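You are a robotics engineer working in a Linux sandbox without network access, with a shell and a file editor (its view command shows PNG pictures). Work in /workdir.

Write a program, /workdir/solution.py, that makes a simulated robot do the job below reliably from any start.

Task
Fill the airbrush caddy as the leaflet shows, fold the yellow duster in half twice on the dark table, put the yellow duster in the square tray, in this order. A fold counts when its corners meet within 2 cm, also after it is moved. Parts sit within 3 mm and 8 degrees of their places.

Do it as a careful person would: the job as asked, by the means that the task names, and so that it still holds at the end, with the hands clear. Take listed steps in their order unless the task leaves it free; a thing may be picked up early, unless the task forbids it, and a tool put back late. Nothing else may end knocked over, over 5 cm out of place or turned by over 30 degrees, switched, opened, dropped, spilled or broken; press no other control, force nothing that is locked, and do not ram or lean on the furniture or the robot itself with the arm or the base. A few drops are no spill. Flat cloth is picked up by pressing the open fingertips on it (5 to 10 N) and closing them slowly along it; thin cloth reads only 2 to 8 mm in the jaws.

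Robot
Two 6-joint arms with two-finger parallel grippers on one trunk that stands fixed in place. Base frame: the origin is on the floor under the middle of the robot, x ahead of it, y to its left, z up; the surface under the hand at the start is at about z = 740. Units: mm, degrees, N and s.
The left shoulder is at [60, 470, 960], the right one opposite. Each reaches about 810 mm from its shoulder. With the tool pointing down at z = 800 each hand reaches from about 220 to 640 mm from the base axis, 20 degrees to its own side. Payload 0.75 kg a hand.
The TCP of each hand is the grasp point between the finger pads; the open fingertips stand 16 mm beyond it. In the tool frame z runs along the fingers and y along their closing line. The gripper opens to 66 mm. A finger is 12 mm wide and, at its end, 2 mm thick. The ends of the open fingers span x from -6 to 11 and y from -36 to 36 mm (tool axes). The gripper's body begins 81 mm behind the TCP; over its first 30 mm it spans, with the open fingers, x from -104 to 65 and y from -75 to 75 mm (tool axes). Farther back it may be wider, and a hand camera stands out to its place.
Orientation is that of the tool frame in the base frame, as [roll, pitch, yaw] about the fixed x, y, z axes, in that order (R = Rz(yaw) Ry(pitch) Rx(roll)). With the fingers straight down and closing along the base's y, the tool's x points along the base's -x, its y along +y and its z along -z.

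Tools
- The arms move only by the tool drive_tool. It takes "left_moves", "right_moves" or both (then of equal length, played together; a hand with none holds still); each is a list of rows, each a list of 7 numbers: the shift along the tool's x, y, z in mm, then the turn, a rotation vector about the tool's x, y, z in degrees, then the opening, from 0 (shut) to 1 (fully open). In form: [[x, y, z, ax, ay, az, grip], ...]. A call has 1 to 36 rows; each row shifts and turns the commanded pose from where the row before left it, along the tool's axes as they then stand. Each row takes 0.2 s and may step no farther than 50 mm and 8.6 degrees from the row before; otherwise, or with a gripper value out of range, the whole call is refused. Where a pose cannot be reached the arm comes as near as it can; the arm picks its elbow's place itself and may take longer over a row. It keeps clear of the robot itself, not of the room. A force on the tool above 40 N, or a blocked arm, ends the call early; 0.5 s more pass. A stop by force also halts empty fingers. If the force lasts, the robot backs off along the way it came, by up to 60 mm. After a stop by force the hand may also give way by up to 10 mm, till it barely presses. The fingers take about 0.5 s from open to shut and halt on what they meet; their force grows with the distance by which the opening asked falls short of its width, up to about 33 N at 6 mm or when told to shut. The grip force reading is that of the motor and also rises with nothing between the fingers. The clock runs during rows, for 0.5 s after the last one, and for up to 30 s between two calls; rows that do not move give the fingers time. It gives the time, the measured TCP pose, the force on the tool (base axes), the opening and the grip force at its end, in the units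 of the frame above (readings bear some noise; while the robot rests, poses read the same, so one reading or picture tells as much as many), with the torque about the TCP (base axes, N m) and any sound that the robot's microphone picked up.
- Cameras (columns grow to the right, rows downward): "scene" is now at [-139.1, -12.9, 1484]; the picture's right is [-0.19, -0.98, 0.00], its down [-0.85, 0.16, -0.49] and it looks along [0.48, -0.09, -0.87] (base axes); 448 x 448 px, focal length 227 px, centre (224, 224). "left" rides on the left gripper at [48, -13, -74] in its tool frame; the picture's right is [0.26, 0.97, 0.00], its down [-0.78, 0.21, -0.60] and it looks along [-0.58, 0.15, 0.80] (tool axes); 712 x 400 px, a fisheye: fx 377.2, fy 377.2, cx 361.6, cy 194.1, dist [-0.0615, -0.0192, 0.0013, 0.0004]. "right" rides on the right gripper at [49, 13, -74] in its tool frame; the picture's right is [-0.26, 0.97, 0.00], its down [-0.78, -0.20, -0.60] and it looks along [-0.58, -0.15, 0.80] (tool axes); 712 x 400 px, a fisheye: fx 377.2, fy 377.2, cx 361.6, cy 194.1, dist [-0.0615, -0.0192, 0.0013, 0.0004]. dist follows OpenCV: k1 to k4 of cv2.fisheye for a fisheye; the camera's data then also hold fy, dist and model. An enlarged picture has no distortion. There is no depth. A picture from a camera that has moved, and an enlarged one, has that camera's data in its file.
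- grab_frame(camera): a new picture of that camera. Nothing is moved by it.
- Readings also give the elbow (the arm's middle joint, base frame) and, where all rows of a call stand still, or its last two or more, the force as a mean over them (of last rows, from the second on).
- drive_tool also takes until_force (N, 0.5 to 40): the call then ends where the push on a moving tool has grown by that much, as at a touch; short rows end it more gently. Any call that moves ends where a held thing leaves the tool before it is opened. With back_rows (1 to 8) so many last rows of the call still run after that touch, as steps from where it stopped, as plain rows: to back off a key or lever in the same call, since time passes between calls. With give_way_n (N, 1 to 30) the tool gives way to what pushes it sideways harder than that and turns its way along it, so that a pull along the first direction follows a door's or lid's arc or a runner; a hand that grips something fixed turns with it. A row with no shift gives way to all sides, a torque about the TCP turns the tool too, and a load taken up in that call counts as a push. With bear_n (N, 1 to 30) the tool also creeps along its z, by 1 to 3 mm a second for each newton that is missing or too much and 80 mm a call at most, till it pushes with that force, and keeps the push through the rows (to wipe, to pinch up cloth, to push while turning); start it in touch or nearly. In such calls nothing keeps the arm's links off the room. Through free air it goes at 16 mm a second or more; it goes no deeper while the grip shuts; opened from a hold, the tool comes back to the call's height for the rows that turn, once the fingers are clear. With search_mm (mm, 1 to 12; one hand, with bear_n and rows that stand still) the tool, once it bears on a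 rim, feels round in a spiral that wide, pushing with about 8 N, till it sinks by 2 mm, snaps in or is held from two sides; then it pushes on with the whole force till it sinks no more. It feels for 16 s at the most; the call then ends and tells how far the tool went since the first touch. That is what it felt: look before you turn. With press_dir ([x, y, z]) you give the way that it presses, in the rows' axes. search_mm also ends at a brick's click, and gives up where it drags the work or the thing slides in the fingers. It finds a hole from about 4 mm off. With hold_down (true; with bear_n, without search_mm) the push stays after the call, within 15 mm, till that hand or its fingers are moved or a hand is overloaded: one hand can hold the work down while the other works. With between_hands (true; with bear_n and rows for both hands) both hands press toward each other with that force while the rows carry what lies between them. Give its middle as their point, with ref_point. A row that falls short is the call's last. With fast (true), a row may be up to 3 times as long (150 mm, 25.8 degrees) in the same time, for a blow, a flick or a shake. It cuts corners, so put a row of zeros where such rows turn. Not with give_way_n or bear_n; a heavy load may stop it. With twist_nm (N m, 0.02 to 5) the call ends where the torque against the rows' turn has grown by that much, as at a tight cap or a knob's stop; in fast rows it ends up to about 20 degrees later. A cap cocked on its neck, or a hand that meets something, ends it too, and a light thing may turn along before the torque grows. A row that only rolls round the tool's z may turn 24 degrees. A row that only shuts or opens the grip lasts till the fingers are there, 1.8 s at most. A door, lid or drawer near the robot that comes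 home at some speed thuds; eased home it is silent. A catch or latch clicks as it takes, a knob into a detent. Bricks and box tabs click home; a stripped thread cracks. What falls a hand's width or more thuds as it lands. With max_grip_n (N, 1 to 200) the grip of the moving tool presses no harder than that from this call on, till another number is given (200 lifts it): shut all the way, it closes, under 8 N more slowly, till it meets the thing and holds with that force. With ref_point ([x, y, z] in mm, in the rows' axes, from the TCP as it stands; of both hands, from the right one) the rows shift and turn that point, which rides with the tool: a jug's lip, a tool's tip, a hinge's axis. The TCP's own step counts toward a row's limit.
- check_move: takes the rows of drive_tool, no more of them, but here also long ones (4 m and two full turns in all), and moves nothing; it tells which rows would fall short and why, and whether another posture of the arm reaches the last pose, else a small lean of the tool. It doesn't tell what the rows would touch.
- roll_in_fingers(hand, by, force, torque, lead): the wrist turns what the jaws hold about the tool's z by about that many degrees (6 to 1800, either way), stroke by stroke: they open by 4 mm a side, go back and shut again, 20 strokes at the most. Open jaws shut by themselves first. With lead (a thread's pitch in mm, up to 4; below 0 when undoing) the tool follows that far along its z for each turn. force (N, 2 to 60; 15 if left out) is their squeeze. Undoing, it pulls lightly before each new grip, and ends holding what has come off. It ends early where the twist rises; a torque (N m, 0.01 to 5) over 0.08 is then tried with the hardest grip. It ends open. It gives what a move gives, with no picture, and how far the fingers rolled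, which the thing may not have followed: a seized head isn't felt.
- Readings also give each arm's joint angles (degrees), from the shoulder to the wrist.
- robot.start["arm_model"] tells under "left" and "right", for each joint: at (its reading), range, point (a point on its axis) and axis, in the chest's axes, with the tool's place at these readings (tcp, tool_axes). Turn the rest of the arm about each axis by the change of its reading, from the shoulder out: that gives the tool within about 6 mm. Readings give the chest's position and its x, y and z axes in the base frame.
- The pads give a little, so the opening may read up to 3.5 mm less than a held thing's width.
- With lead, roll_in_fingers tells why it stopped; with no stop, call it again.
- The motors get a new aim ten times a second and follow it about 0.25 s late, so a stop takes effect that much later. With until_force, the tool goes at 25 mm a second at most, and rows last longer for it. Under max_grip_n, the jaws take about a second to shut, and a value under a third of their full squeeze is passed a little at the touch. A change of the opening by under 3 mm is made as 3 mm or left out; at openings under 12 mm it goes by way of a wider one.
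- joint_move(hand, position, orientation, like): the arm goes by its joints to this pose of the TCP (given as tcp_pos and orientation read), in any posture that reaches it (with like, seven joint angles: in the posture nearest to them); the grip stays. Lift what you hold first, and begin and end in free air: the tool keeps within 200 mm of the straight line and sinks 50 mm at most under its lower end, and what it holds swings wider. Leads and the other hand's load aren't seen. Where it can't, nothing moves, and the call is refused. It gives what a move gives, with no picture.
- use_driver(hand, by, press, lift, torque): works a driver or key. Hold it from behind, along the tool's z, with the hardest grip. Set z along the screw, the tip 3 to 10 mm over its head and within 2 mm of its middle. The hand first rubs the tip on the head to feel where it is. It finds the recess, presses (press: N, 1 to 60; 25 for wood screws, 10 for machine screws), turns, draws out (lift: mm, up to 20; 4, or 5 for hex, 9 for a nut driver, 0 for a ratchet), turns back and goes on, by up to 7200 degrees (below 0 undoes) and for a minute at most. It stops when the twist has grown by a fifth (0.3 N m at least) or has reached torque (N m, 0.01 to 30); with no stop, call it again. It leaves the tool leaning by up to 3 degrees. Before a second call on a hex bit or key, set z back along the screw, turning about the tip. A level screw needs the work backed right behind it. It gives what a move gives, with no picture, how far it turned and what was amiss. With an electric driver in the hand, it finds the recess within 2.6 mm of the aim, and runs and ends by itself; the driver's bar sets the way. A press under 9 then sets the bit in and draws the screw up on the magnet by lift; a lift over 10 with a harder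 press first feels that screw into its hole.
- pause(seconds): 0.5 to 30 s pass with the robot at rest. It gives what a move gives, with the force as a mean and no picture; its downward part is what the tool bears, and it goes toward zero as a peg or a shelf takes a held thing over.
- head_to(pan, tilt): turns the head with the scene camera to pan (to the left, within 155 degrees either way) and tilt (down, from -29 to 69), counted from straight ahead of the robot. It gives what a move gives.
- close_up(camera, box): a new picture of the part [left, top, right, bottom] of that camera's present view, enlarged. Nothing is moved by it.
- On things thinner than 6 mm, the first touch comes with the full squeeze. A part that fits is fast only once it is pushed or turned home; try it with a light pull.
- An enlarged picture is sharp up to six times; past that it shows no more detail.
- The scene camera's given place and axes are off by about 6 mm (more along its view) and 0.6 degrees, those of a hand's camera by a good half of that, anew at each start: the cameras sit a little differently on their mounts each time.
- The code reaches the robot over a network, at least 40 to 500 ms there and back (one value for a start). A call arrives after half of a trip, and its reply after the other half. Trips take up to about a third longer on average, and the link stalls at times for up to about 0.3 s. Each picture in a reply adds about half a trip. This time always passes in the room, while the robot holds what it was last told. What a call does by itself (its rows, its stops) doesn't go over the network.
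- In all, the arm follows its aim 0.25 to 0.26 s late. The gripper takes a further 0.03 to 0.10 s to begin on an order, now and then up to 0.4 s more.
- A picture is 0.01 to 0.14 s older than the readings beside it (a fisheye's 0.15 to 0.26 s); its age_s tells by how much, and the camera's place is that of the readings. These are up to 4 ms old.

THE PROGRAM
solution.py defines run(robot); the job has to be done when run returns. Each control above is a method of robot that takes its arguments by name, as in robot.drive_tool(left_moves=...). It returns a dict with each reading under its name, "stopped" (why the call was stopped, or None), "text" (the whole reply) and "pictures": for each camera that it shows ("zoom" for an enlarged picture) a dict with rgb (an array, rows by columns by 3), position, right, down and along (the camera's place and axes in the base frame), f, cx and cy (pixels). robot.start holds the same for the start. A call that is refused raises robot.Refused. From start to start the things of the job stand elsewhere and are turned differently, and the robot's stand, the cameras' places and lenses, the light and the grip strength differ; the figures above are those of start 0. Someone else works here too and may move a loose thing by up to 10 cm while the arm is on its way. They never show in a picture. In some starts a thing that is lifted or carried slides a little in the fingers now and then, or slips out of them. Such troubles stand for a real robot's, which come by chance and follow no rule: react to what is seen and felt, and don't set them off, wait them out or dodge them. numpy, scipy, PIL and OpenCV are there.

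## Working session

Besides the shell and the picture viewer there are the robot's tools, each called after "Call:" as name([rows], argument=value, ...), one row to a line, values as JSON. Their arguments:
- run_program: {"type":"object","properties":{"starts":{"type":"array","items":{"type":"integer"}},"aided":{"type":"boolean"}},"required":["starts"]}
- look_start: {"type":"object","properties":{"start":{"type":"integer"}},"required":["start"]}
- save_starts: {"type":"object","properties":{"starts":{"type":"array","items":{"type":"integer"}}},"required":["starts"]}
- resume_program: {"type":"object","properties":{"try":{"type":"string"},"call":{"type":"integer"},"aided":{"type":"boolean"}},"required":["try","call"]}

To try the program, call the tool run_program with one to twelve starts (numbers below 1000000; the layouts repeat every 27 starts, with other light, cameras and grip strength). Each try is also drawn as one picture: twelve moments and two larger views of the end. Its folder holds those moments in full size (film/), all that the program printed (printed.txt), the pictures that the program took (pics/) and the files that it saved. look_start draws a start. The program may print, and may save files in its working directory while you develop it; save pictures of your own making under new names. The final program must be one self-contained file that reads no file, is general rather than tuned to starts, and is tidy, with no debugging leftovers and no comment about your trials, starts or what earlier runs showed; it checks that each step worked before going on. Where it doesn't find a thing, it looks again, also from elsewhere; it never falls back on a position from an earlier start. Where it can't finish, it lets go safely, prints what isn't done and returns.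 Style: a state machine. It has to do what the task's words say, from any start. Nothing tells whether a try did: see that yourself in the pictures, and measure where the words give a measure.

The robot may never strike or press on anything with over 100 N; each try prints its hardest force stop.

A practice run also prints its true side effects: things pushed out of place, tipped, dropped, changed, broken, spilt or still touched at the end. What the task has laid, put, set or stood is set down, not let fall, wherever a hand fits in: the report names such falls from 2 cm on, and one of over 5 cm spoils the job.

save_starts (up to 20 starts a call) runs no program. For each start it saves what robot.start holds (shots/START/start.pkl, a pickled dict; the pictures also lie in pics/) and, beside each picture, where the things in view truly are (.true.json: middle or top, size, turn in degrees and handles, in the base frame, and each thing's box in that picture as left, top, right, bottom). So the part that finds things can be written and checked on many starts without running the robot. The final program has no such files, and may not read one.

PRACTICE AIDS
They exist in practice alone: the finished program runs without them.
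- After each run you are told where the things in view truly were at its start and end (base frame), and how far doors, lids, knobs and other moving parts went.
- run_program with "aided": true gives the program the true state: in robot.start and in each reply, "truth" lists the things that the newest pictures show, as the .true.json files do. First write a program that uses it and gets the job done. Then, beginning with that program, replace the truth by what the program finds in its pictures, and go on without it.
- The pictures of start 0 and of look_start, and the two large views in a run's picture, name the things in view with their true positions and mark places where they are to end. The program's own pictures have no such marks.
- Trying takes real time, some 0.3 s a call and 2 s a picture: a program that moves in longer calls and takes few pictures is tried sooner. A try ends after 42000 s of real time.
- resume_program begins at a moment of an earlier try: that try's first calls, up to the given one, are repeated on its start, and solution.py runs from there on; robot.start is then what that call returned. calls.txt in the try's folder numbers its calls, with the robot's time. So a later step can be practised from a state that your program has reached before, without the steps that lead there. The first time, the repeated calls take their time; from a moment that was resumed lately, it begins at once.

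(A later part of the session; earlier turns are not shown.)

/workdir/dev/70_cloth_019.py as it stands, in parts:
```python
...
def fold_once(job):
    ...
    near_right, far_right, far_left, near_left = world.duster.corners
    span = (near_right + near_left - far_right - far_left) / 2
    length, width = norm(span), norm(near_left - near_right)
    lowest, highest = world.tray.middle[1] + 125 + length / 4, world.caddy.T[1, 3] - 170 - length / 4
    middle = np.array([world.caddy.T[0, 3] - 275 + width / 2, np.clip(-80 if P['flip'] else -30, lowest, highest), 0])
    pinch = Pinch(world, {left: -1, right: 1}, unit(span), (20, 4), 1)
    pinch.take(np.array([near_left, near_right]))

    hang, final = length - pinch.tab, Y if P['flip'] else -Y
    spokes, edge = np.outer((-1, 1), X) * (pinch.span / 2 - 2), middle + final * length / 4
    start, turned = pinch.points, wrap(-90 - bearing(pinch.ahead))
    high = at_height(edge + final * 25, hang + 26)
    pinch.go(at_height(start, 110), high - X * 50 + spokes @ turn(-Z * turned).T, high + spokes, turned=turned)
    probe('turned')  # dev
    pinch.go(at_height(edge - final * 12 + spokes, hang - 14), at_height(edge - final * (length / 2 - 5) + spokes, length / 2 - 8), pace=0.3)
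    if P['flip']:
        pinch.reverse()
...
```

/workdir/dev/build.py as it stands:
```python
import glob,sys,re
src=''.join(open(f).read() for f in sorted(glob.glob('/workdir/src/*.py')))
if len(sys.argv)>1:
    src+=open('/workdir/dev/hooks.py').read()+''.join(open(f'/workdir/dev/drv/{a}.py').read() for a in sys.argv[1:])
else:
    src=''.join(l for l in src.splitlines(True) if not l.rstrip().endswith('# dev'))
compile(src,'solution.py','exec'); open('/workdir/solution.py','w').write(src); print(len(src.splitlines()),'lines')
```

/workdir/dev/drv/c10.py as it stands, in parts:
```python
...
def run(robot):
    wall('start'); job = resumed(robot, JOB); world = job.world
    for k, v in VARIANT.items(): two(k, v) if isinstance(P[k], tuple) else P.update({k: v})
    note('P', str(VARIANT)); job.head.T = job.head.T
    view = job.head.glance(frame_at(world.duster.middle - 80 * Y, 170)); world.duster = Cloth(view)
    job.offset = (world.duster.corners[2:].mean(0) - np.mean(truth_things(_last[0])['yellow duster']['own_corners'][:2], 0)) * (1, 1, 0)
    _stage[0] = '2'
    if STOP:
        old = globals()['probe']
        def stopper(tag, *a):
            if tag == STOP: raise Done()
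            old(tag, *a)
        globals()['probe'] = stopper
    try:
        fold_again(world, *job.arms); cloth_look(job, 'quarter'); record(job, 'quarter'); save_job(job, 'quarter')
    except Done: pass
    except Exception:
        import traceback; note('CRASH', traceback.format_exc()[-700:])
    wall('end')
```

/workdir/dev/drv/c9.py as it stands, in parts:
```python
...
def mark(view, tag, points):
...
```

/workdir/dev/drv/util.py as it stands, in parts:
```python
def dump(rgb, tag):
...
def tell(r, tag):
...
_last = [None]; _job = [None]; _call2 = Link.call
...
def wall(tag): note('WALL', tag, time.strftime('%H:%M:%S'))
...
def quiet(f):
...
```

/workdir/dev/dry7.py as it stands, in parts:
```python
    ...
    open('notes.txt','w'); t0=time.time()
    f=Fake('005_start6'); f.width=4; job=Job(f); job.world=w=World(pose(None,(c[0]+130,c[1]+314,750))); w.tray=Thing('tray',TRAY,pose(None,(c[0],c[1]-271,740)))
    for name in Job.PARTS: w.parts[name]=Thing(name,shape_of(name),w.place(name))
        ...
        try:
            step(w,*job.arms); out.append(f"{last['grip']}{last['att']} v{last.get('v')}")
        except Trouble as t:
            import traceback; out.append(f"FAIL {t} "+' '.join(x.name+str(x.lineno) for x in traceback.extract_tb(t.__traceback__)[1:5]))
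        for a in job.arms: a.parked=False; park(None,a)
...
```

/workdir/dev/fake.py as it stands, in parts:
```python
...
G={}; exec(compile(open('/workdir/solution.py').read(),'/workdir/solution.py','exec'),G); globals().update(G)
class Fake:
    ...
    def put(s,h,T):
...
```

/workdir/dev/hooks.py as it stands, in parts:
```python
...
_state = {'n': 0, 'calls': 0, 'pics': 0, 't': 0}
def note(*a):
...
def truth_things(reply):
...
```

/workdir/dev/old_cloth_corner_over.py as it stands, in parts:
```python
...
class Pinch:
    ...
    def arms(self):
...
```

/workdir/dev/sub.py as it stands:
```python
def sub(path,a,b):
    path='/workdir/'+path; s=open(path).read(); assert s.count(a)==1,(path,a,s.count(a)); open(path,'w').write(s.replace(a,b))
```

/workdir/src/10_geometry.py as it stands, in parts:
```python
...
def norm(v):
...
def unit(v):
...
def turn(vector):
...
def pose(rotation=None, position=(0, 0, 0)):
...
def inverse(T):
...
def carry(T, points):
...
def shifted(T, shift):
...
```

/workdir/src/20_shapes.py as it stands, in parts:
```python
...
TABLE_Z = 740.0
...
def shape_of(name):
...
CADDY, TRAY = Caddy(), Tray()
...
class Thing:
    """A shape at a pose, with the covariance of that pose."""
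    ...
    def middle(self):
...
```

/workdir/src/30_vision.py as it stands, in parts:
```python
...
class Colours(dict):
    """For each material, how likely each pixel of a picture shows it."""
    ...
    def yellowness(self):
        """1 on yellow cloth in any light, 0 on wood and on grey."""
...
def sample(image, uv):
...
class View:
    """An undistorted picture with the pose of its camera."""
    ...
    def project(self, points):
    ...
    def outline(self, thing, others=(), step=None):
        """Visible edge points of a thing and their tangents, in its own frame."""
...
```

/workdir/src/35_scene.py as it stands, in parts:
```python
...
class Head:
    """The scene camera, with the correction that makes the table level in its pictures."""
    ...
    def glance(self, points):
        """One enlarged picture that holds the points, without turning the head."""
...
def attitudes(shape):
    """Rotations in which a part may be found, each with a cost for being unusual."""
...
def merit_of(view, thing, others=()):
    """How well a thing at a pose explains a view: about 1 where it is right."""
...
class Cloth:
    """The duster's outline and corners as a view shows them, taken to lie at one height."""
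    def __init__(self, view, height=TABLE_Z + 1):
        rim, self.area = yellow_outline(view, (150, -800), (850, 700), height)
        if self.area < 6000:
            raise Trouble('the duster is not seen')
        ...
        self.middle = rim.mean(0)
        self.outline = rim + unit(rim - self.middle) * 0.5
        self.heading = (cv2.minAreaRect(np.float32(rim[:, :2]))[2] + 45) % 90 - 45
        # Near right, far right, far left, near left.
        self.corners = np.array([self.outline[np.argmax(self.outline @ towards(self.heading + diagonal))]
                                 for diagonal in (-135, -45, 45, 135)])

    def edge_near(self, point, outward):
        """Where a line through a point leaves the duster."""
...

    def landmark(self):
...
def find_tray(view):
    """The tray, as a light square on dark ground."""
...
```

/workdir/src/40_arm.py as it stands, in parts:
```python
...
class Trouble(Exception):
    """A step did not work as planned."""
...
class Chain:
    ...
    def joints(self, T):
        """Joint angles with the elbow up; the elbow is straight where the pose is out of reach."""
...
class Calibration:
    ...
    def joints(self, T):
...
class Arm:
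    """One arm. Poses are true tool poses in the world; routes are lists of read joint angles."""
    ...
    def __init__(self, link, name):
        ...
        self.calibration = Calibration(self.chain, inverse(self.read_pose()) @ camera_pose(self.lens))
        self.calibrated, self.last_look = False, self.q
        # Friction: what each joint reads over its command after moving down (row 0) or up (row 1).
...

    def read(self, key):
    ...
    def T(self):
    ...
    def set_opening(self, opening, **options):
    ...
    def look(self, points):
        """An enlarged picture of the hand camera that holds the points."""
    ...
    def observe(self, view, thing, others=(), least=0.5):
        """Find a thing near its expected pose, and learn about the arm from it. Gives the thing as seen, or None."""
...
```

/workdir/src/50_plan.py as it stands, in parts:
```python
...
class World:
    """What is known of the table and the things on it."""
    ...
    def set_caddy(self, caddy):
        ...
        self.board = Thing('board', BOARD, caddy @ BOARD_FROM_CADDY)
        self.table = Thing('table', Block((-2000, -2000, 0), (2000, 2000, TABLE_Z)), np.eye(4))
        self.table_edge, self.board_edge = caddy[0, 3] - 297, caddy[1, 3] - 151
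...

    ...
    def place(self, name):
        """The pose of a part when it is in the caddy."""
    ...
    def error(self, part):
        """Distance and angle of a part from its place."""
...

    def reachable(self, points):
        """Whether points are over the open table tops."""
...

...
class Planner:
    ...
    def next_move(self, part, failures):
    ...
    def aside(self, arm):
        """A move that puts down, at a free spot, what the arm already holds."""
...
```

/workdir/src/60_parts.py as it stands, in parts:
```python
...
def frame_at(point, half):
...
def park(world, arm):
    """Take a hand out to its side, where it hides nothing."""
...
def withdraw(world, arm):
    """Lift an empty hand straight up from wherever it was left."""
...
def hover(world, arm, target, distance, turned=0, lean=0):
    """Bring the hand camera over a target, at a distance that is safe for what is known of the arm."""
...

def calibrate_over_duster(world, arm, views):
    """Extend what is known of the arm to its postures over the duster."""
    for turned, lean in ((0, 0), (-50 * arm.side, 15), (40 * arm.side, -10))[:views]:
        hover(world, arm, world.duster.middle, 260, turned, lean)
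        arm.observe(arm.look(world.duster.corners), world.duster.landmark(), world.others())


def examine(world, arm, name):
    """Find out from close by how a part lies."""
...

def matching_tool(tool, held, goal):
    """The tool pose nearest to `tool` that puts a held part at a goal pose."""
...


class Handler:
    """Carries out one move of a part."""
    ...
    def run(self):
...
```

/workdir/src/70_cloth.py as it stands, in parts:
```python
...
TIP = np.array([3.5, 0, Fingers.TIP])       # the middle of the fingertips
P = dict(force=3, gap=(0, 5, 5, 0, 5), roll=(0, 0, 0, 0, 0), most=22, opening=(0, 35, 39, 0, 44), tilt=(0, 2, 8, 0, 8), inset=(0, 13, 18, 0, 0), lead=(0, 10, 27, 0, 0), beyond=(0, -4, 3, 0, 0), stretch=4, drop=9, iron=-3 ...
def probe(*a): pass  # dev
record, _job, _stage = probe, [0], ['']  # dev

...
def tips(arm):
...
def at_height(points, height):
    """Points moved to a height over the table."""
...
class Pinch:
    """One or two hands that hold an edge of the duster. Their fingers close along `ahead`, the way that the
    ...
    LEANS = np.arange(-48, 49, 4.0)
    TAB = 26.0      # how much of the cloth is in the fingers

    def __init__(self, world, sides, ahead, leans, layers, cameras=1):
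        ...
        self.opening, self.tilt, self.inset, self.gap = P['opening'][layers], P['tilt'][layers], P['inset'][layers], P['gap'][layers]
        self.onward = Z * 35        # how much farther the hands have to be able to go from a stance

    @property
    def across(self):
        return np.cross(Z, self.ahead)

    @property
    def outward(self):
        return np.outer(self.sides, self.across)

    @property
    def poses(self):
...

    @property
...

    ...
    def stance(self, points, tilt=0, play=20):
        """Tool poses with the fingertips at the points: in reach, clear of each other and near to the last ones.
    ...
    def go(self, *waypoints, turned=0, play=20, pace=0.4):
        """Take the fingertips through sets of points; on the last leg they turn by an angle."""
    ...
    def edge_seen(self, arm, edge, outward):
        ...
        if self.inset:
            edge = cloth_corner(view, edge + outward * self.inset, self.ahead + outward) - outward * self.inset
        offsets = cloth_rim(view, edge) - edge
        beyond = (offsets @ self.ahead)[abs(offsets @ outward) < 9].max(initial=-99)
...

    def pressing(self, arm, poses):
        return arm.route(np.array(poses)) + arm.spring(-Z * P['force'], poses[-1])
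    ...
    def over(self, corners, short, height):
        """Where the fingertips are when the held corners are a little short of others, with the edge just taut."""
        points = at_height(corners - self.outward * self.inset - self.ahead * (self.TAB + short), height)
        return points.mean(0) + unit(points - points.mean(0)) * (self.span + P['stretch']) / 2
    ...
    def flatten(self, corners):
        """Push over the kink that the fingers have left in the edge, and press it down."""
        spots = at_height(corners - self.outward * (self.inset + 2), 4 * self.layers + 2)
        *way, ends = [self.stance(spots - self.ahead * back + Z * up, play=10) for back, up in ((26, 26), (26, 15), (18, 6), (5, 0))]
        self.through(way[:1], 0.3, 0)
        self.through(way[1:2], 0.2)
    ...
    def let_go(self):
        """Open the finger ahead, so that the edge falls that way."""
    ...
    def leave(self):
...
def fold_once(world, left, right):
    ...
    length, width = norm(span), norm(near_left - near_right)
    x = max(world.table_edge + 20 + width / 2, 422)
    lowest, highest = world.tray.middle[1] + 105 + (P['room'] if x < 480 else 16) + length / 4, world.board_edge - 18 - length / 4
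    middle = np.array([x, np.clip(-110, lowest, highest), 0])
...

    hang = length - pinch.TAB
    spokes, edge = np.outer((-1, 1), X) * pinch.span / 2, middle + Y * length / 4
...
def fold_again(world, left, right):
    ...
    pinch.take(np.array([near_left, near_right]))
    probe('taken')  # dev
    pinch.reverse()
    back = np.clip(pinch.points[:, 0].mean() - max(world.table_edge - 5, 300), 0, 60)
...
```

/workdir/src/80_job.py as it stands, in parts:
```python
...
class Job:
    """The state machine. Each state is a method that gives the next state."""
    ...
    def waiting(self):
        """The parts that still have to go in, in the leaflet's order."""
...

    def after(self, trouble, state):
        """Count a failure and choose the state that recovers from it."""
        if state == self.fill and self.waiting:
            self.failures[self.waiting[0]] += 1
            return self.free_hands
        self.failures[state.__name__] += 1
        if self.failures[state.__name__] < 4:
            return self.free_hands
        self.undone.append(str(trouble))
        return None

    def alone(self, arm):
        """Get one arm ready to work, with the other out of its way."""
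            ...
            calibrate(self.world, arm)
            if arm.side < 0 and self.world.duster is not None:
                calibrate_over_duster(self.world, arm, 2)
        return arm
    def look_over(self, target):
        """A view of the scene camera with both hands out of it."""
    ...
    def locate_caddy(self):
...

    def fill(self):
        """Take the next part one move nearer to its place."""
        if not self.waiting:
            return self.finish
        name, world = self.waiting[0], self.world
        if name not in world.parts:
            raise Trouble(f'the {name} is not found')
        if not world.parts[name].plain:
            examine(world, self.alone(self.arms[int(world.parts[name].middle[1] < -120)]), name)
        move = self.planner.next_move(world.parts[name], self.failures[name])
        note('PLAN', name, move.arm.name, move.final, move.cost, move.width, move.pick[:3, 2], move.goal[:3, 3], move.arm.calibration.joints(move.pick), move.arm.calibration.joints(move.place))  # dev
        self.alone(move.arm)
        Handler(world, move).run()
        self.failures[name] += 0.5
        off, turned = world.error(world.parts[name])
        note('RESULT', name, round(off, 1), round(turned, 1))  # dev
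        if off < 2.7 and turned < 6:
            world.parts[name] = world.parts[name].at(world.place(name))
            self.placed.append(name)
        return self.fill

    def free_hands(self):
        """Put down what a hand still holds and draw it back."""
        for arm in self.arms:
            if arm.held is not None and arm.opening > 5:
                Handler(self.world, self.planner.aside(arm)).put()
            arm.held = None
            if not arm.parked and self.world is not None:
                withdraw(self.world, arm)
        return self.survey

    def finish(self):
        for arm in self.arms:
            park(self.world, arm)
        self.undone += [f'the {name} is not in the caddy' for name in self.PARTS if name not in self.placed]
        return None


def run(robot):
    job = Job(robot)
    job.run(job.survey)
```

```bash
cd /workdir/dev; python - <<'E'
from sub import sub
f='src/70_cloth.py'
sub(f,"""    TAB = 26.0      # how much of the cloth is in the fingers
""","")
sub(f,"""        self.onward = Z * 35        # how much""","""        self.tab = self.opening - self.gap - 4      # how much of the cloth is in the fingers
        self.onward = Z * 35        # how much""")
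s=open('/workdir/'+f).read().replace('self.TAB','self.tab').replace('pinch.TAB','pinch.tab'); open('/workdir/'+f,'w').write(s)
sub(f,"gap=(0, 5, 5, 0, 5)","gap=(0, 5, -3, 0, 5), shift=3")
sub(f,"opening=(0, 35, 39, 0, 44), tilt=(0, 2, 8, 0, 8), inset=(0, 13, 18, 0, 0), lead=(0, 10, 27, 0, 0)","opening=(0, 35, 34, 0, 44), tilt=(0, 2, 1, 0, 8), inset=(0, 13, 20, 0, 0), lead=(0, 14, 27, 0, 0)")
sub(f,"""        points = at_height(corners - self.outward * self.inset - self.ahead * (self.tab + short), height)
""","""        points = at_height(corners - self.outward * self.inset - self.ahead * (self.tab + short) + X * P['shift'] * (self.layers == 1), height)
""")
sub(f,"""    def pressing(self, arm, poses):""","""    def left_behind(self, arm, outward):
        \"\"\"The share of yellow on the table under a raised corner.\"\"\"
        patch = at_height(tips(arm) + [self.ahead * ahead + outward * out for ahead in range(0, 15, 2) for out in range(-6, 11, 2)], 2)
        view = arm.look(frame_at(patch.mean(0), 45))
        mark(view, 'under', patch[[0, 8, -9, -1]])  # dev
        return Colours(sample(view.sharp, view.project(patch)) / View.EDGE_WEIGHTS - view.balance).yellowness.mean()

    def pressing(self, arm, poses):""")
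sub(f,"""    probe('taken')  # dev
""","""    pinch.go(at_height(pinch.points, 55), play=8, pace=0.25)
    under = pinch.left_behind(left, pinch.outward[0])
    note('under', under); record(_job[0], '2 taken')  # dev
    if under > 0.5:
        pinch.go(at_height(pinch.points + pinch.ahead * 6, 14), play=8, pace=0.25)
        pinch.let_go()
        pinch.leave()
        raise Trouble('only one layer is in the fingers')
""")
f='src/60_parts.py'
sub(f,"""def matching_tool(""","""def is_seated(world, arm, name):
    \"\"\"Whether the hand camera, from one of a few sides, sees a part in its place.\"\"\"
    part, others = Thing(name, shape_of(name), world.place(name)), world.others(name)
    for turned in (0, -60 * arm.side, 50 * arm.side):
        hover(world, arm, part.middle, 150 + part.shape.reach, turned)
        view = arm.look(frame_at(part.middle, part.shape.reach + 40))
        arm.observe(view, world.caddy, others + [part])
        seen = arm.observe(view, part, others + [world.caddy])
        note('  seated', name, seen and merit_of(view, seen, others + [world.caddy]), seen and np.array(world.error(seen)))  # dev
        if seen is not None and world.fits(seen) and merit_of(view, seen, others + [world.caddy]) > 0.8:
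            return True
    return False


def matching_tool(""")
sub('src/50_plan.py',"""    def reachable(self, points):""","""    def fits(self, part):
        off, turned = self.error(part)
        return off < 2.7 and turned < 6

    def reachable(self, points):""")
f='src/80_job.py'
s=open('/workdir/'+f).read()
a=s.index("    def after(self"); b=s.index("    def alone(")
s=s[:a]+'''    def after(self, trouble, state):
        """Count a failure and choose the state that recovers from it."""
        if state == self.fill and self.waiting:
            self.failures[self.waiting[0]] += 1
            return self.free_hands
        self.failures[state.__name__] += 1
        if self.failures[state.__name__] < 5:
            return self.free_hands if self.waiting else self.free_duster
        self.undone.append(str(trouble))
        return None if state == self.finish else self.finish

'''+s[b:]
a=s.index("    def fill(self"); b=s.index("def run(robot)")
s=s[:a]+'''    def fill(self):
        """Take the next part one move nearer to its place."""
        if not self.waiting:
            return self.review
        name, world = self.waiting[0], self.world
        if name not in world.parts:
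            raise Trouble(f'the {name} is not found')
        if not world.parts[name].plain:
            examine(world, self.alone(self.arms[int(world.parts[name].middle[1] < -120)]), name)
        move = self.planner.next_move(world.parts[name], self.failures[name])
        note('PLAN', name, move.arm.name, move.final, move.cost, move.width, move.pick[:3, 2], move.goal[:3, 3], move.arm.calibration.joints(move.pick), move.arm.calibration.joints(move.place))  # dev
        self.alone(move.arm)
        Handler(world, move).run()
        self.failures[name] += 0.5
        note('RESULT', name, np.array(world.error(world.parts[name])))  # dev
        if world.fits(world.parts[name]):
            self.tick_off(name)
        return self.recheck

    def tick_off(self, name):
        self.world.parts[name] = Thing(name, shape_of(name), self.world.place(name))
        self.placed.append(name)

    def near_place(self):
        """The next part, if it was last seen at about its place."""
        parts = self.world.parts if self.world else {}
        return [name for name in self.waiting[:1] if name in parts and self.world.error(parts[name])[0] < 6]

    def recheck(self):
        """Look once more at a part that may be in its place after all."""
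        for name in self.near_place():
            if is_seated(self.world, self.alone(self.arms[0]), name):
                self.tick_off(name)
        return self.fill

    def free_hands(self):
        """Put down what a hand still holds and draw it back."""
        for arm in self.arms:
            if arm.held is not None and arm.opening > 5:
                Handler(self.world, self.planner.aside(arm)).put()
            arm.held = None
            if not arm.parked and self.world is not None:
                withdraw(self.world, arm)
        self.recheck()
        return self.survey

    def review(self):
        """See that no part has been pushed from its place by a later one."""
        view, world = self.locate_caddy(), self.world
        for name in self.placed:
            note('review', name, merit_of(view, world.parts[name], world.others(name) + [world.caddy]), np.array(world.parts[name].why))  # dev
            pass
        return self.see_duster

    def see_duster(self):
        """Find the duster and the tray, and tell by its outline what is to be done with it next."""
        world = self.world
        for shift in ((-130, -414, 0), (-130, -250, 0), (-100, -600, 0)):
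            view = self.look_over(at_height(world.caddy.T[:3, 3] + shift, 0))
            try:
                world.duster = duster = Cloth(view)
                if world.tray is None or norm(duster.middle - world.tray.middle) > 90:
                    world.tray = find_tray(view)
            except Trouble:
                continue
            seen(self, view)  # dev
            if duster.whole:
                break
        else:
            raise Trouble('the duster and the tray are not seen')
        if world.tray.holds(duster) if 0 else norm(duster.middle - world.tray.middle) < 45:
            return self.finish
        return {0: self.fold_once, 1: self.fold_again, 2: self.stow}.get(duster.folds, self.spread)

    def fold_once(self):
        for arm in self.arms[::-1]:
            if not arm.knows_duster:
                calibrate_over_duster(self.world, self.alone(arm))
        fold_once(self.world, *self.arms)
        return self.see_duster

    def fold_again(self):
        fold_again(self.world, *self.arms)
        return self.see_duster

    def stow(self):
        self.failures['stow'] += 1
        stow(self.world, *self.arms)
        return self.see_duster if self.failures['stow'] < 5 else self.finish

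    def spread(self):
        self.undone.append('the duster is rumpled')
        return self.finish

    def free_duster(self):
        """Lower the duster where a hand still holds it, let go and draw back."""
        for arm in self.arms:
            if not arm.parked:
                if 0.4 < arm.opening < 15 and tips(arm)[2] > TABLE_Z + 30:
                    arm.move(shifted(arm.T, Z * (TABLE_Z + 26 - tips(arm)[2])), pace=0.3, free=False)
        for arm in self.arms:
            if not arm.parked:
                arm.set_opening(44)
                withdraw(self.world, arm)
        return self.see_duster

    def finish(self):
        self.undone += [f'the {name} is not in the caddy' for name in self.PARTS if name not in self.placed]
        for arm in self.arms:
            park(self.world, arm)
        return None


'''+s[b:]
s=s.replace("world.tray.holds(duster) if 0 else ","")
s=s.replace("""            if arm.side < 0 and self.world.duster is not None:
                calibrate_over_duster(self.world, arm, 2)""","""            if arm.side < 0 and self.world.duster is not None:
                calibrate_over_duster(self.world, arm)""")
open('/workdir/'+f,'w').write(s)
sub('src/60_parts.py',"def calibrate_over_duster(world, arm, views):","def calibrate_over_duster(world, arm):")
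sub('src/60_parts.py',"((0, 0), (-50 * arm.side, 15), (40 * arm.side, -10))[:views]:","((0, 0), (-50 * arm.side, 15)):")
sub('src/60_parts.py',"""world.duster.landmark(), world.others())
""","""world.duster.landmark(), world.others())
    arm.knows_duster = True
""")
sub('src/40_arm.py',"self.calibrated, self.last_look = False, self.q","self.calibrated, self.knows_duster, self.last_look = False, False, self.q")
sub('src/35_scene.py',"""        self.heading = (cv2.minAreaRect(np.float32(rim[:, :2]))[2] + 45) % 90 - 45
""","""        self.heading = (cv2.minAreaRect(np.float32(rim[:, :2]))[2] + 45) % 90 - 45
        self.size = np.ptp(rim @ turn(Z * self.heading), axis=0)[:2]
""")
sub('src/35_scene.py',"""    def edge_near(self""","""    @property
    def folds(self):
        \"\"\"How many folds the outline's size tells of; None where it fits no number.\"\"\"
        for folds, size in enumerate(((262, 262), (262, 132), (135, 135))):
            if abs(self.size - size).max() < 30 and self.area > 0.8 * self.size.prod():
                return folds
        return None

    def edge_near(self""")
sub('src/70_cloth.py',"record, _job, _stage = probe, [0], ['']  # dev","record, seen, _job, _stage = probe, probe, [0], ['']  # dev")
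E
grep -n "seen" ../src/*.py | grep -v "seen = \|seen\.\|seen)\|seen,\|\[seen\]\|seen is\|not seen\|_seen" | head -20; sed -n 1,60p ../src/20_shapes.py | grep -n "class Thing" -A28; cat fake.py | head -70
```

```text
../src/35_scene.py:69:            caddy = pose(turn(Z * bearing(seen[:3, 0])), (*seen[:2, 3], BOARD_Z))
../src/35_scene.py:75:    """The rough pose of the caddy, by the pattern of its holes and rings seen from above."""
../src/40_arm.py:105:        """Take in that a thing, expected with covariance `doubt`, was seen off by `twist`."""
../src/40_arm.py:287:        seen_from_camera = inverse(view.T) @ thing.T
../src/40_arm.py:288:        H = calibration.sensitivity(lambda state: calibration.camera(q, state) @ seen_from_camera)
../src/40_arm.py:299:        return seen
../src/60_parts.py:81:    raise Trouble(f'the {name} is not where it was seen')
../src/60_parts.py:135:        world.parts[self.name] = seen
../src/60_parts.py:136:        return seen
../src/70_cloth.py:145:            raise Trouble("the duster's edge is not where it was seen")
../src/80_job.py:140:        """The next part, if it was last seen at about its place."""
../src/80_job.py:181:            seen(self, view)  # dev
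import pickle,json,sys,os,time
os.environ.setdefault('OPENBLAS_NUM_THREADS','1')
os.makedirs('/tmp/fake',exist_ok=True); os.chdir('/tmp/fake'); open('notes.txt','w')
G={}; exec(compile(open('/workdir/solution.py').read(),'/workdir/solution.py','exec'),G); globals().update(G)
class Fake:
    class Refused(Exception): pass
    def __init__(s,run):
        n=int(run.split('start')[1])%27; s.tiles=pickle.load(open(f'/workdir/dev/cache/{run}.pkl','rb'))[0]; s.k=-1
        s.start=pickle.load(open(f'/workdir/shots/{n}/start.pkl','rb')); s.r={k:v for k,v in s.start.items() if k!='pictures'}; s.aim={}; s.t=0; s.width=10; s.pics=0
        s.truth=[t for c in('scene','left','right') for t in json.load(open(f'/workdir/shots/{n}/pics/000_{c}.true.json'))['things']]
    def put(s,h,T):
        c=Chain(1 if h=='left' else -1); s.aim[h]=T; q=c.joints(T); assert abs(c.forward(q)-T).max()<8,('reach',q)
        old=np.delete(s.r[h+'_joint angles'],2); w=np.array([.3,.7,.5,.25,.15,.35]); b=np.array([0,1.2,.5,0,0,0])
        s.r[h+'_joint angles']=np.insert(np.clip(old,q+b-w,q+b+w),2,0)
    def rep(s,**k): return dict(s.r,stopped=None,text='',time_s=s.t,truth=s.truth,**k)
    def joint_move(s,hand,position,orientation,like=None): s.t+=2; s.put(hand,pose(Rotation.from_euler('xyz',orientation,degrees=True).as_matrix(),position)); return s.rep()
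    def head_to(s,**k): return s.rep()
    def grab_frame(s,camera): return s.rep(pictures=s.start['pictures'])
    def close_up(s,camera,box):
        if camera=='scene': s.k+=1; return s.rep(pictures={'zoom':s.tiles[s.k%6]})
        s.pics+=1; s.t+=.5; return s.rep(pictures={'zoom':dict(s.start['pictures'][camera],rgb=np.zeros((712,712,3),'u1'),cx=356,cy=356)})
    def drive_tool(s,**k):
        for h in('left','right'):
            rows=k.get(h+'_moves',[]); assert len(rows)<=36
            for r in rows:
                assert norm(r[:3])<=50 and norm(r[3:6])<=8.6
                s.put(h,s.aim[h]@pose(turn(r[3:6]),r[:3])); s.r[h+'_opening']=r[6]*66 or s.width
        s.t+=.2*max(len(k.get(h+'_moves',[])) for h in('left','right'))+.8
        return s.rep()
real=G['_search']
G['search']=lambda thing,view,doubt,others=():Fit(thing.T,np.eye(6)*50,1.,100)
em=View.edge_match
View.edge_match=lambda s,t,o=():em(s,t,o) if s.hand is None else 1
def ex(world,arm,name): hover(world,arm,world.parts[name].middle,130+world.parts[name].shape.reach); p=world.parts[name]; p.plain=True; p.T=pose(turn(Z*bearing(p.T[:3,0])),(*p.T[:2,3],756.3)) if name=='airbrush' and ex.n else p.T; ex.n+=name=='airbrush'
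G['examine']=ex
G['pickle']=type('P',(),{'dump':lambda *a:0}); G['board_tones']=lambda v,w,f=board_tones:f(v,w) if v.hand is None else None; G['balance']=lambda v,r:setattr(v,'balance',r)
init=Handler.__init__
def hi(s,w,m): init(s,w,m); s.arm.link.robot.width=m.width
Handler.__init__=hi
if __name__=='__main__':
    for n in sys.argv[1:]:
        ex.n=0; note('=====',n); f=Fake(n); t=time.time(); G['run'](f); print(n,'sim',round(f.t),'pics',f.pics,'cpu',round(time.time()-t))
```

```bash
cd /workdir/dev; cat > drv/c11.py <<'E'

def mark(view, tag, points):
    im = view.rgb.copy()
    for k, (u, v) in enumerate(view.project(np.array(points))): cv2.circle(im, (int(np.clip(u, -99, 9999)), int(np.clip(v, -99, 9999))), 5, [(0, 255, 255), (255, 0, 255), (255, 0, 0), (255, 0, 0)][k], 2)
    dump(im, f'{_stage[0]} {tag}')
def probe(tag, arms=(), extra=None):
    job = _job[0]; tag = f'{_stage[0]} {tag}'
    if not arms: dump(job.head.glance(frame_at(at_height(np.mean([tips(a) for a in job.arms if not a.parked] or [job.world.duster.middle], 0), 60), 170)).rgb, tag)
    for arm in arms: dump(arm.look(frame_at(at_height(tips(arm), 5), 50)).rgb, tag)
    record(job, tag, extra)
def record(job, tag, extra=None):
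    tell(_last[0], tag); d = truth_things(_last[0]).get('yellow duster')
    with open('et.pkl', 'ab') as f: pickle.dump(dict(tag=tag, c=d and np.array(d['own_corners']) + getattr(job, 'offset', 0), top=d and d.get('top_z'), tips=np.array([tips(a) for a in job.arms]), T=[a.T for a in job.arms], jaws=[a.opening for a in job.arms], P=dict(P), extra=extra), f)
def seen(job, view):
    d = job.world.duster; tag = {0: 'flat', 1: 'half', 2: 'quarter', None: 'rumpled'}[d.folds]
    if norm(d.middle - job.world.tray.middle) < 80: tag = 'stowed'
    t = truth_things(_last[0]).get('yellow duster')
    if d.folds == 0 and t: job.offset = (d.corners.mean(0) - np.mean(t['own_corners'], 0)) * (1, 1, 0)
    pickle.dump(dict(rgb=view.rgb, f=view.f, centre=view.centre, T=view.T, balance=view.balance), open(f"{tag}_{_state['calls']}.pkl", 'wb'))
    note('cloth', tag, d.corners[:, :2].ravel(), d.size, d.area, d.whole, 'tray', job.world.tray.middle); record(job, tag); wall(tag)
    dump(job.head.glance(frame_at(d.middle, 150)).rgb, tag); _stage[0] = str((d.folds or 0) + 1)
def two(key, value, k=2):
    v = list(P[key]); v[k] = value; P[key] = tuple(v)
def on_duster(job):
    d = job.world and job.world.duster
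    if not d: return []
    hull = cv2.convexHull(np.float32(d.outline[:, :2]))
    return [n for n, p in job.world.parts.items() if cv2.pointPolygonTest(hull, tuple(map(float, p.middle[:2])), True) > -38]
_t0 = time.time()
def _waiting(self):
    late = time.time() - _t0 > LIMIT * 60
    return [n for n in self.PARTS if n not in self.placed and self.failures[n] < 4 and (not late or n in on_duster(self) or any(a.held and a.held.name == n for a in self.arms))]
Job.waiting = property(_waiting)
def run(robot):
    wall('start'); n = int(os.getcwd().split('start')[-1]) if 'start' in os.getcwd() else 0
    for k, v in variant(n).items(): two(k, v) if isinstance(P[k], tuple) and not isinstance(v, tuple) else P.update({k: v})
    note('P', str(variant(n))); job = _job[0] = Job(robot)
    quiet(lambda: job.run(job.survey)); wall('end')
E
sed -i '/^Job.finish = lambda self: None/d' drv/util.py
cat > drv/v.py <<'E'

LIMIT = 52
def variant(n):
    g = n // 27
    return dict(gap=[-3, -5][g % 2], opening=[32, 37][g // 2 % 2], inset=[17, 23][g // 4 % 2])
E
cat > dry8.py <<'E'
from fake import *
CENTRES={0:(422,-174),1:(472,-124),2:(472,-74),3:(472,-174),4:(422,-74),5:(522,-24),6:(422,-24),8:(522,26),9:(472,-24),10:(522,-124),18:(422,27),21:(422,-124),26:(522,-124)}
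RealCloth=Cloth
def fake_cloth(c,sx,sy,h=-1.3):
    d=object.__new__(RealCloth); k=np.array([(-1,-1,0),(1,-1,0),(1,1,0),(-1,1,0)])*(sx/2,sy/2,0)@turn(Z*h).T+(*c,741); d.corners=k; d.middle=k.mean(0); d.area=sx*sy; d.whole=True; d.size=np.array([sx,sy])
    d.outline=np.vstack([np.linspace(k[i],k[(i+1)%4],200) for i in range(4)]); d.heading=h; return d
for k in('probe','mark','dump','save_job','record','seen'): G[k]=lambda *a,**k:None
last={}
def cc(view,near,out,reach=0):
    if view is not None and view.hand is not None:
        arm=last['arm']; loc=carry(inverse(view.T),near); off=np.arctan2(norm(loc[:2]),loc[2]); L=arm.lens
        uv=unit(loc[:2])*off*(1+np.polyval([*L['dist'][::-1],0],off**2))*L['f']+(L['cx'],L['cy']); last.setdefault('v',[]).append(int(uv[1]))
    last['c']=near; return near
G['cloth_corner']=cc; G['cloth_rim']=lambda v,e:e[None]; Head.glance=lambda s,p:None
lk=Arm.look
def look(s,p): last['arm']=s; return lk(s,p)
Arm.look=look
lg,tk=Pinch.let_go,Pinch.take
def let(s): last['att']=s.attitudes.ravel().astype(int).tolist(); last['grip']=s.leans.astype(int).tolist(); lg(s); s.arms[0].link.robot.width=0.
def take(s,p): s.arms[0].link.robot.width=4; tk(s,p)
Pinch.let_go,Pinch.take=let,take
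def lo(s,t):
    for a in s.arms: park(s.world,a)
Job.look_over=lo
import traceback
def after(s,t,state): out.append(f"FAIL {t} "+' '.join(x.name+str(x.lineno) for x in traceback.extract_tb(t.__traceback__)[2:7])); [park(None,a) for a in s.arms]; return s.see_duster
Job.after=after
exec(sys.argv[1]) if len(sys.argv)>1 else 0
for n,c in CENTRES.items():
    if len(sys.argv)>2 and str(n) not in sys.argv[2].split(','): continue
    open('notes.txt','w'); t0=time.time()
    f=Fake('005_start6'); job=Job(f); job.world=w=World(pose(None,(c[0]+130,c[1]+314,750))); tray=Thing('tray',TRAY,pose(None,(c[0],c[1]-271,740))); G['find_tray']=lambda v:tray
    for name in Job.PARTS: w.parts[name]=Thing(name,shape_of(name),w.place(name))
    job.placed=list(Job.PARTS)
    for a in job.arms: park(None,a); a.calibrated=True
    y=np.clip(-110,c[1]-271+(206 if c[0]<500 else 186),c[1]+314-235); x=max(c[0]-17,422); out=[]
    seq=[fake_cloth((c[0]+12,c[1]+27) if n==26 else c,263,260),fake_cloth((x,y),260,133,0),fake_cloth((max(c[0]-50,420),max(y,c[1]-271+200)),135,133,0),fake_cloth((c[0],c[1]-271),135,135)]
    def nxt(v):
        if 'grip' in last: out.append(f"{last['grip']}{last['att']} v{last.get('v')}")
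        last.clear(); return seq.pop(0)
    G['Cloth']=nxt
    job.run(job.see_duster)
    print(n,c,' | '.join(out).replace(', ',','),round(f.t),round(time.time()-t0),flush=True)
E
python build.py util c11 v; python dry8.py "" 0,3,5,6,8,10,18,26; python fake.py 005_start6 2>&1 | tail -5; grep -E "TROUBLE|CRASH" -A8 /tmp/fake/notes.txt | cut -c1-200 | head -30
```

```text
2724 lines
0 (422, -174) [-20,-4][-20,0,-16,-4] v[74,80,146,104,101,106,70,106] | [-36,24][-36,0,24,0] v[60,59,56,75,9,27,29,40] | [0][0,0] vNone 226 5
3 (472, -174) [-20,-4][-20,0,-20,-8] v[74,80,165,104,97,115,67,122] | [-36,24][-36,0,24,0] v[60,59,56,75,9,27,29,40] | [0][0,0] vNone 229 5
5 (522, -24) [-16,-4][-24,4,-32,-12] v[76,80,205,99,131,129,76,142] | [-36,24][-44,-8,24,0] v[60,59,56,76,9,27,16,40] | [0][0,0] vNone 224 5
6 (422, -24) [-16,-4][-16,0,-16,-8] v[77,80,133,105,73,106,66,115] | [-36,24][-36,0,24,0] v[60,59,60,69,9,27,29,40] | [0][0,0] vNone 222 6
8 (522, 26) FAIL the hands do not reach the duster fold_once2294 lay_on2218 flatten2224 stance2065 | [-16,-4][-16,0,-36,-28] v[76,79,130,97,73,130,62,143] | [-32,28][-32,-4,28,0] v[60,59,60,70,14,21,32,36] | [0][0,0] vNone 204 5
10 (522, -124) [-20,-4][-24,4,-32,-12] v[75,80,205,98,131,129,77,141] | [-36,24][-40,-12,24,0] v[60,59,56,75,9,27,16,40] | [0][0,0] vNone 230 6
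18 (422, 27) [-16,-4][-16,0,-24,-16] v[76,80,87,95,54,108,67,133] | [-32,28][-32,0,28,0] v[60,59,59,70,14,21,32,36] | [0][0,0] vNone 224 6
26 (522, -124) [-20,-4][-24,4,-32,-12] v[75,80,205,98,131,129,77,141] | [-36,24][-40,-12,24,0] v[60,59,56,75,9,27,16,40] | [0][0,0] vNone 228 5
Not done: the duster is not seen
005_start6 sim 598 pics 84 cpu 55
[268 472s] TROUBLE fold_once the duster is not seen
[268 472s] STATE free_duster
[272 480s] STATE see_duster
[281 491s] tray match 0.9094449 [ 422. -280.  740.]
[281 491s] cloth flat [ 289.64 -152.35  551.34 -161.37  557.37   96.33  295.65  106.36] [269.33 267.04] 66295.0 True tray [ 422. -280.  751.]
[281 491s] TRUTH flat [[555, -160, 741], [559, 101, 741], [296, 108, 741], [292, -153, 741]] 1.0 742.0 pairs 263.09 263.09 all 372.7
[281 491s] WALL flat 00:36:03
[282 491s] STATE fold_once
[285 501s] TROUBLE fold_once the duster is not seen
[285 501s] STATE free_duster
[289 509s] STATE see_duster
[298 520s] tray match 0.9092979 [ 422. -280.  740.]
[298 520s] cloth half [ 289.54 -152.18  551.45 -161.22  548.44  -31.76  285.52  -55.85] [262.56 129.28] 27929.5 False tray [ 422. -280.  751.]
[298 520s] TRUTH half [[555, -160, 741], [559, 101, 741], [296, 108, 741], [292, -153, 741]] 1.0 742.0 pairs 263.09 263.09 all 372.7
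[298 520s] WALL half 00:36:03
[306 520s] tray match 0.56778634 [ 414. -276.  740.]
[306 520s] cloth rumpled [ 289.68 -152.39  511.35 -157.36  456.22  105.45  295.72  106.42] [222.19 270.42] 50327.5 False tray [ 414. -276.  751.]
--
[315 520s] TROUBLE see_duster the duster and the tray are not seen
[315 520s] STATE free_duster
[315 520s] STATE see_duster
[322 520s] tray match 0.80035555 [ 414. -280.  740.]
[322 520s] cloth rumpled [ 289.55 -152.21  511.45 -157.22  487.4   -36.71  285.54  -55.81] [220.8  121.08] 21991.5 False tray [ 414. -280.  751.]
[322 520s] TRUTH rumpled [[555, -160, 741], [559, 101, 741], [296, 108, 741], [292, -153, 741]] 1.0 742.0 pairs 263.09 263.09 all 372.7
[322 520s] WALL rumpled 00:36:04
[330 520s] tray match 0.6784228 [ 426. -276.  740.]
[330 520s] cloth flat [ 289.64 -152.35  551.34 -161.37  557.37   96.33  295.65  106.36] [269.35 267.02] 66299.0 True tray [ 426. -276.  751.]
--
[334 530s] TROUBLE fold_once the duster is not seen
[334 530s] STATE free_duster
```

```bash
cd /workdir/dev; python - <<'E'
from sub import sub
sub('src/70_cloth.py',"world.table_edge + 20 + width / 2","world.table_edge + 12 + width / 2")
E
sed -i 's/x=max(c\[0\]-17,422)/x=max(c[0]-25,422)/' dry8.py; python build.py util c11 v; python dry8.py "" 8,5; python - <<'E'
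L=[0,1,2,3,5,7,8,10,13,17,25,21]
print([l+27*(37+i) for i,l in enumerate(L)])
E
```

```text
2724 lines
5 (522, -24) [-16,-4][-20,4,-32,-12] v[76,80,204,99,133,112,80,141] | [-36,24][-44,-8,24,0] v[60,59,56,75,9,27,16,40] | [0][0,0] vNone 225 6
8 (522, 26) FAIL the hands do not reach the duster fold_once2294 lay_on2218 flatten2224 stance2065 | [-16,-4][-20,0,-36,-24] v[76,79,130,84,73,134,62,145] | [-32,28][-32,-4,28,0] v[60,59,60,70,14,21,32,36] | [0][0,0] vNone 203 5
[999, 1027, 1055, 1083, 1112, 1141, 1169, 1198, 1228, 1259, 1294, 1317]
```

```bash
cd /workdir/dev; python - <<'E'
from sub import sub
sub('src/70_cloth.py',"""        spots = at_height(corners - self.outward * (self.inset + 2), 4 * self.layers + 2)
        *way, ends = [self.stance(spots - self.ahead * back + Z * up, play=10) for back, up in ((26, 26), (26, 15), (18, 6), (5, 0))]
""","""        for inset in self.inset + np.array([2, 12, 22]):
            spots = at_height(corners - self.outward * inset, 4 * self.layers + 2)
            with suppress(Trouble):
                *way, ends = [self.stance(spots - self.ahead * back + Z * up, play=10) for back, up in ((26, 26), (26, 15), (18, 6), (5, 0))]
                break
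        else:
            return
""")
sub('src/70_cloth.py',"(P['room'] if x < 480 else 16)","(P['room'] if x < 480 else 12)")
E
head -22 ../src/10_geometry.py
```

```text
"""Fill the airbrush caddy, fold the duster twice and lay it in the tray.

Units are mm and degrees. A pose is a 4x4 matrix. A twist is a shift and a
rotation vector, in world axes, about the origin of the pose it applies to.
The world is the robot's base frame as the levelled scene camera sees it.
"""
import itertools
import re
from collections import Counter

import cv2
import numpy as np
from scipy.linalg import block_diag
from scipy.spatial import cKDTree
from scipy.spatial.transform import Rotation

cv2.setNumThreads(1)

X, Y, Z = np.eye(3)
RAD = np.pi / 180
```

```bash
cd /workdir/dev; sed -i 's/^from collections import Counter/from collections import Counter\nfrom contextlib import suppress/' ../src/10_geometry.py; python build.py util c11 v; python dry8.py "" 8,6; grep -c "pressed" /tmp/fake/notes.txt
```

```text
2730 lines
6 (422, -24) [-16,-4][-16,0,-16,-8] v[77,80,133,105,73,106,66,115] | [-36,24][-36,0,24,0] v[60,59,60,69,9,27,29,40] | [0][0,0] vNone 222 5
8 (522, 26) [-16,-4][-20,0,-36,-24] v[76,79,130,84,68,118,61,145] | [-32,28][-32,-4,28,0] v[60,59,60,70,14,21,32,36] | [0][0,0] vNone 229 6
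2
```

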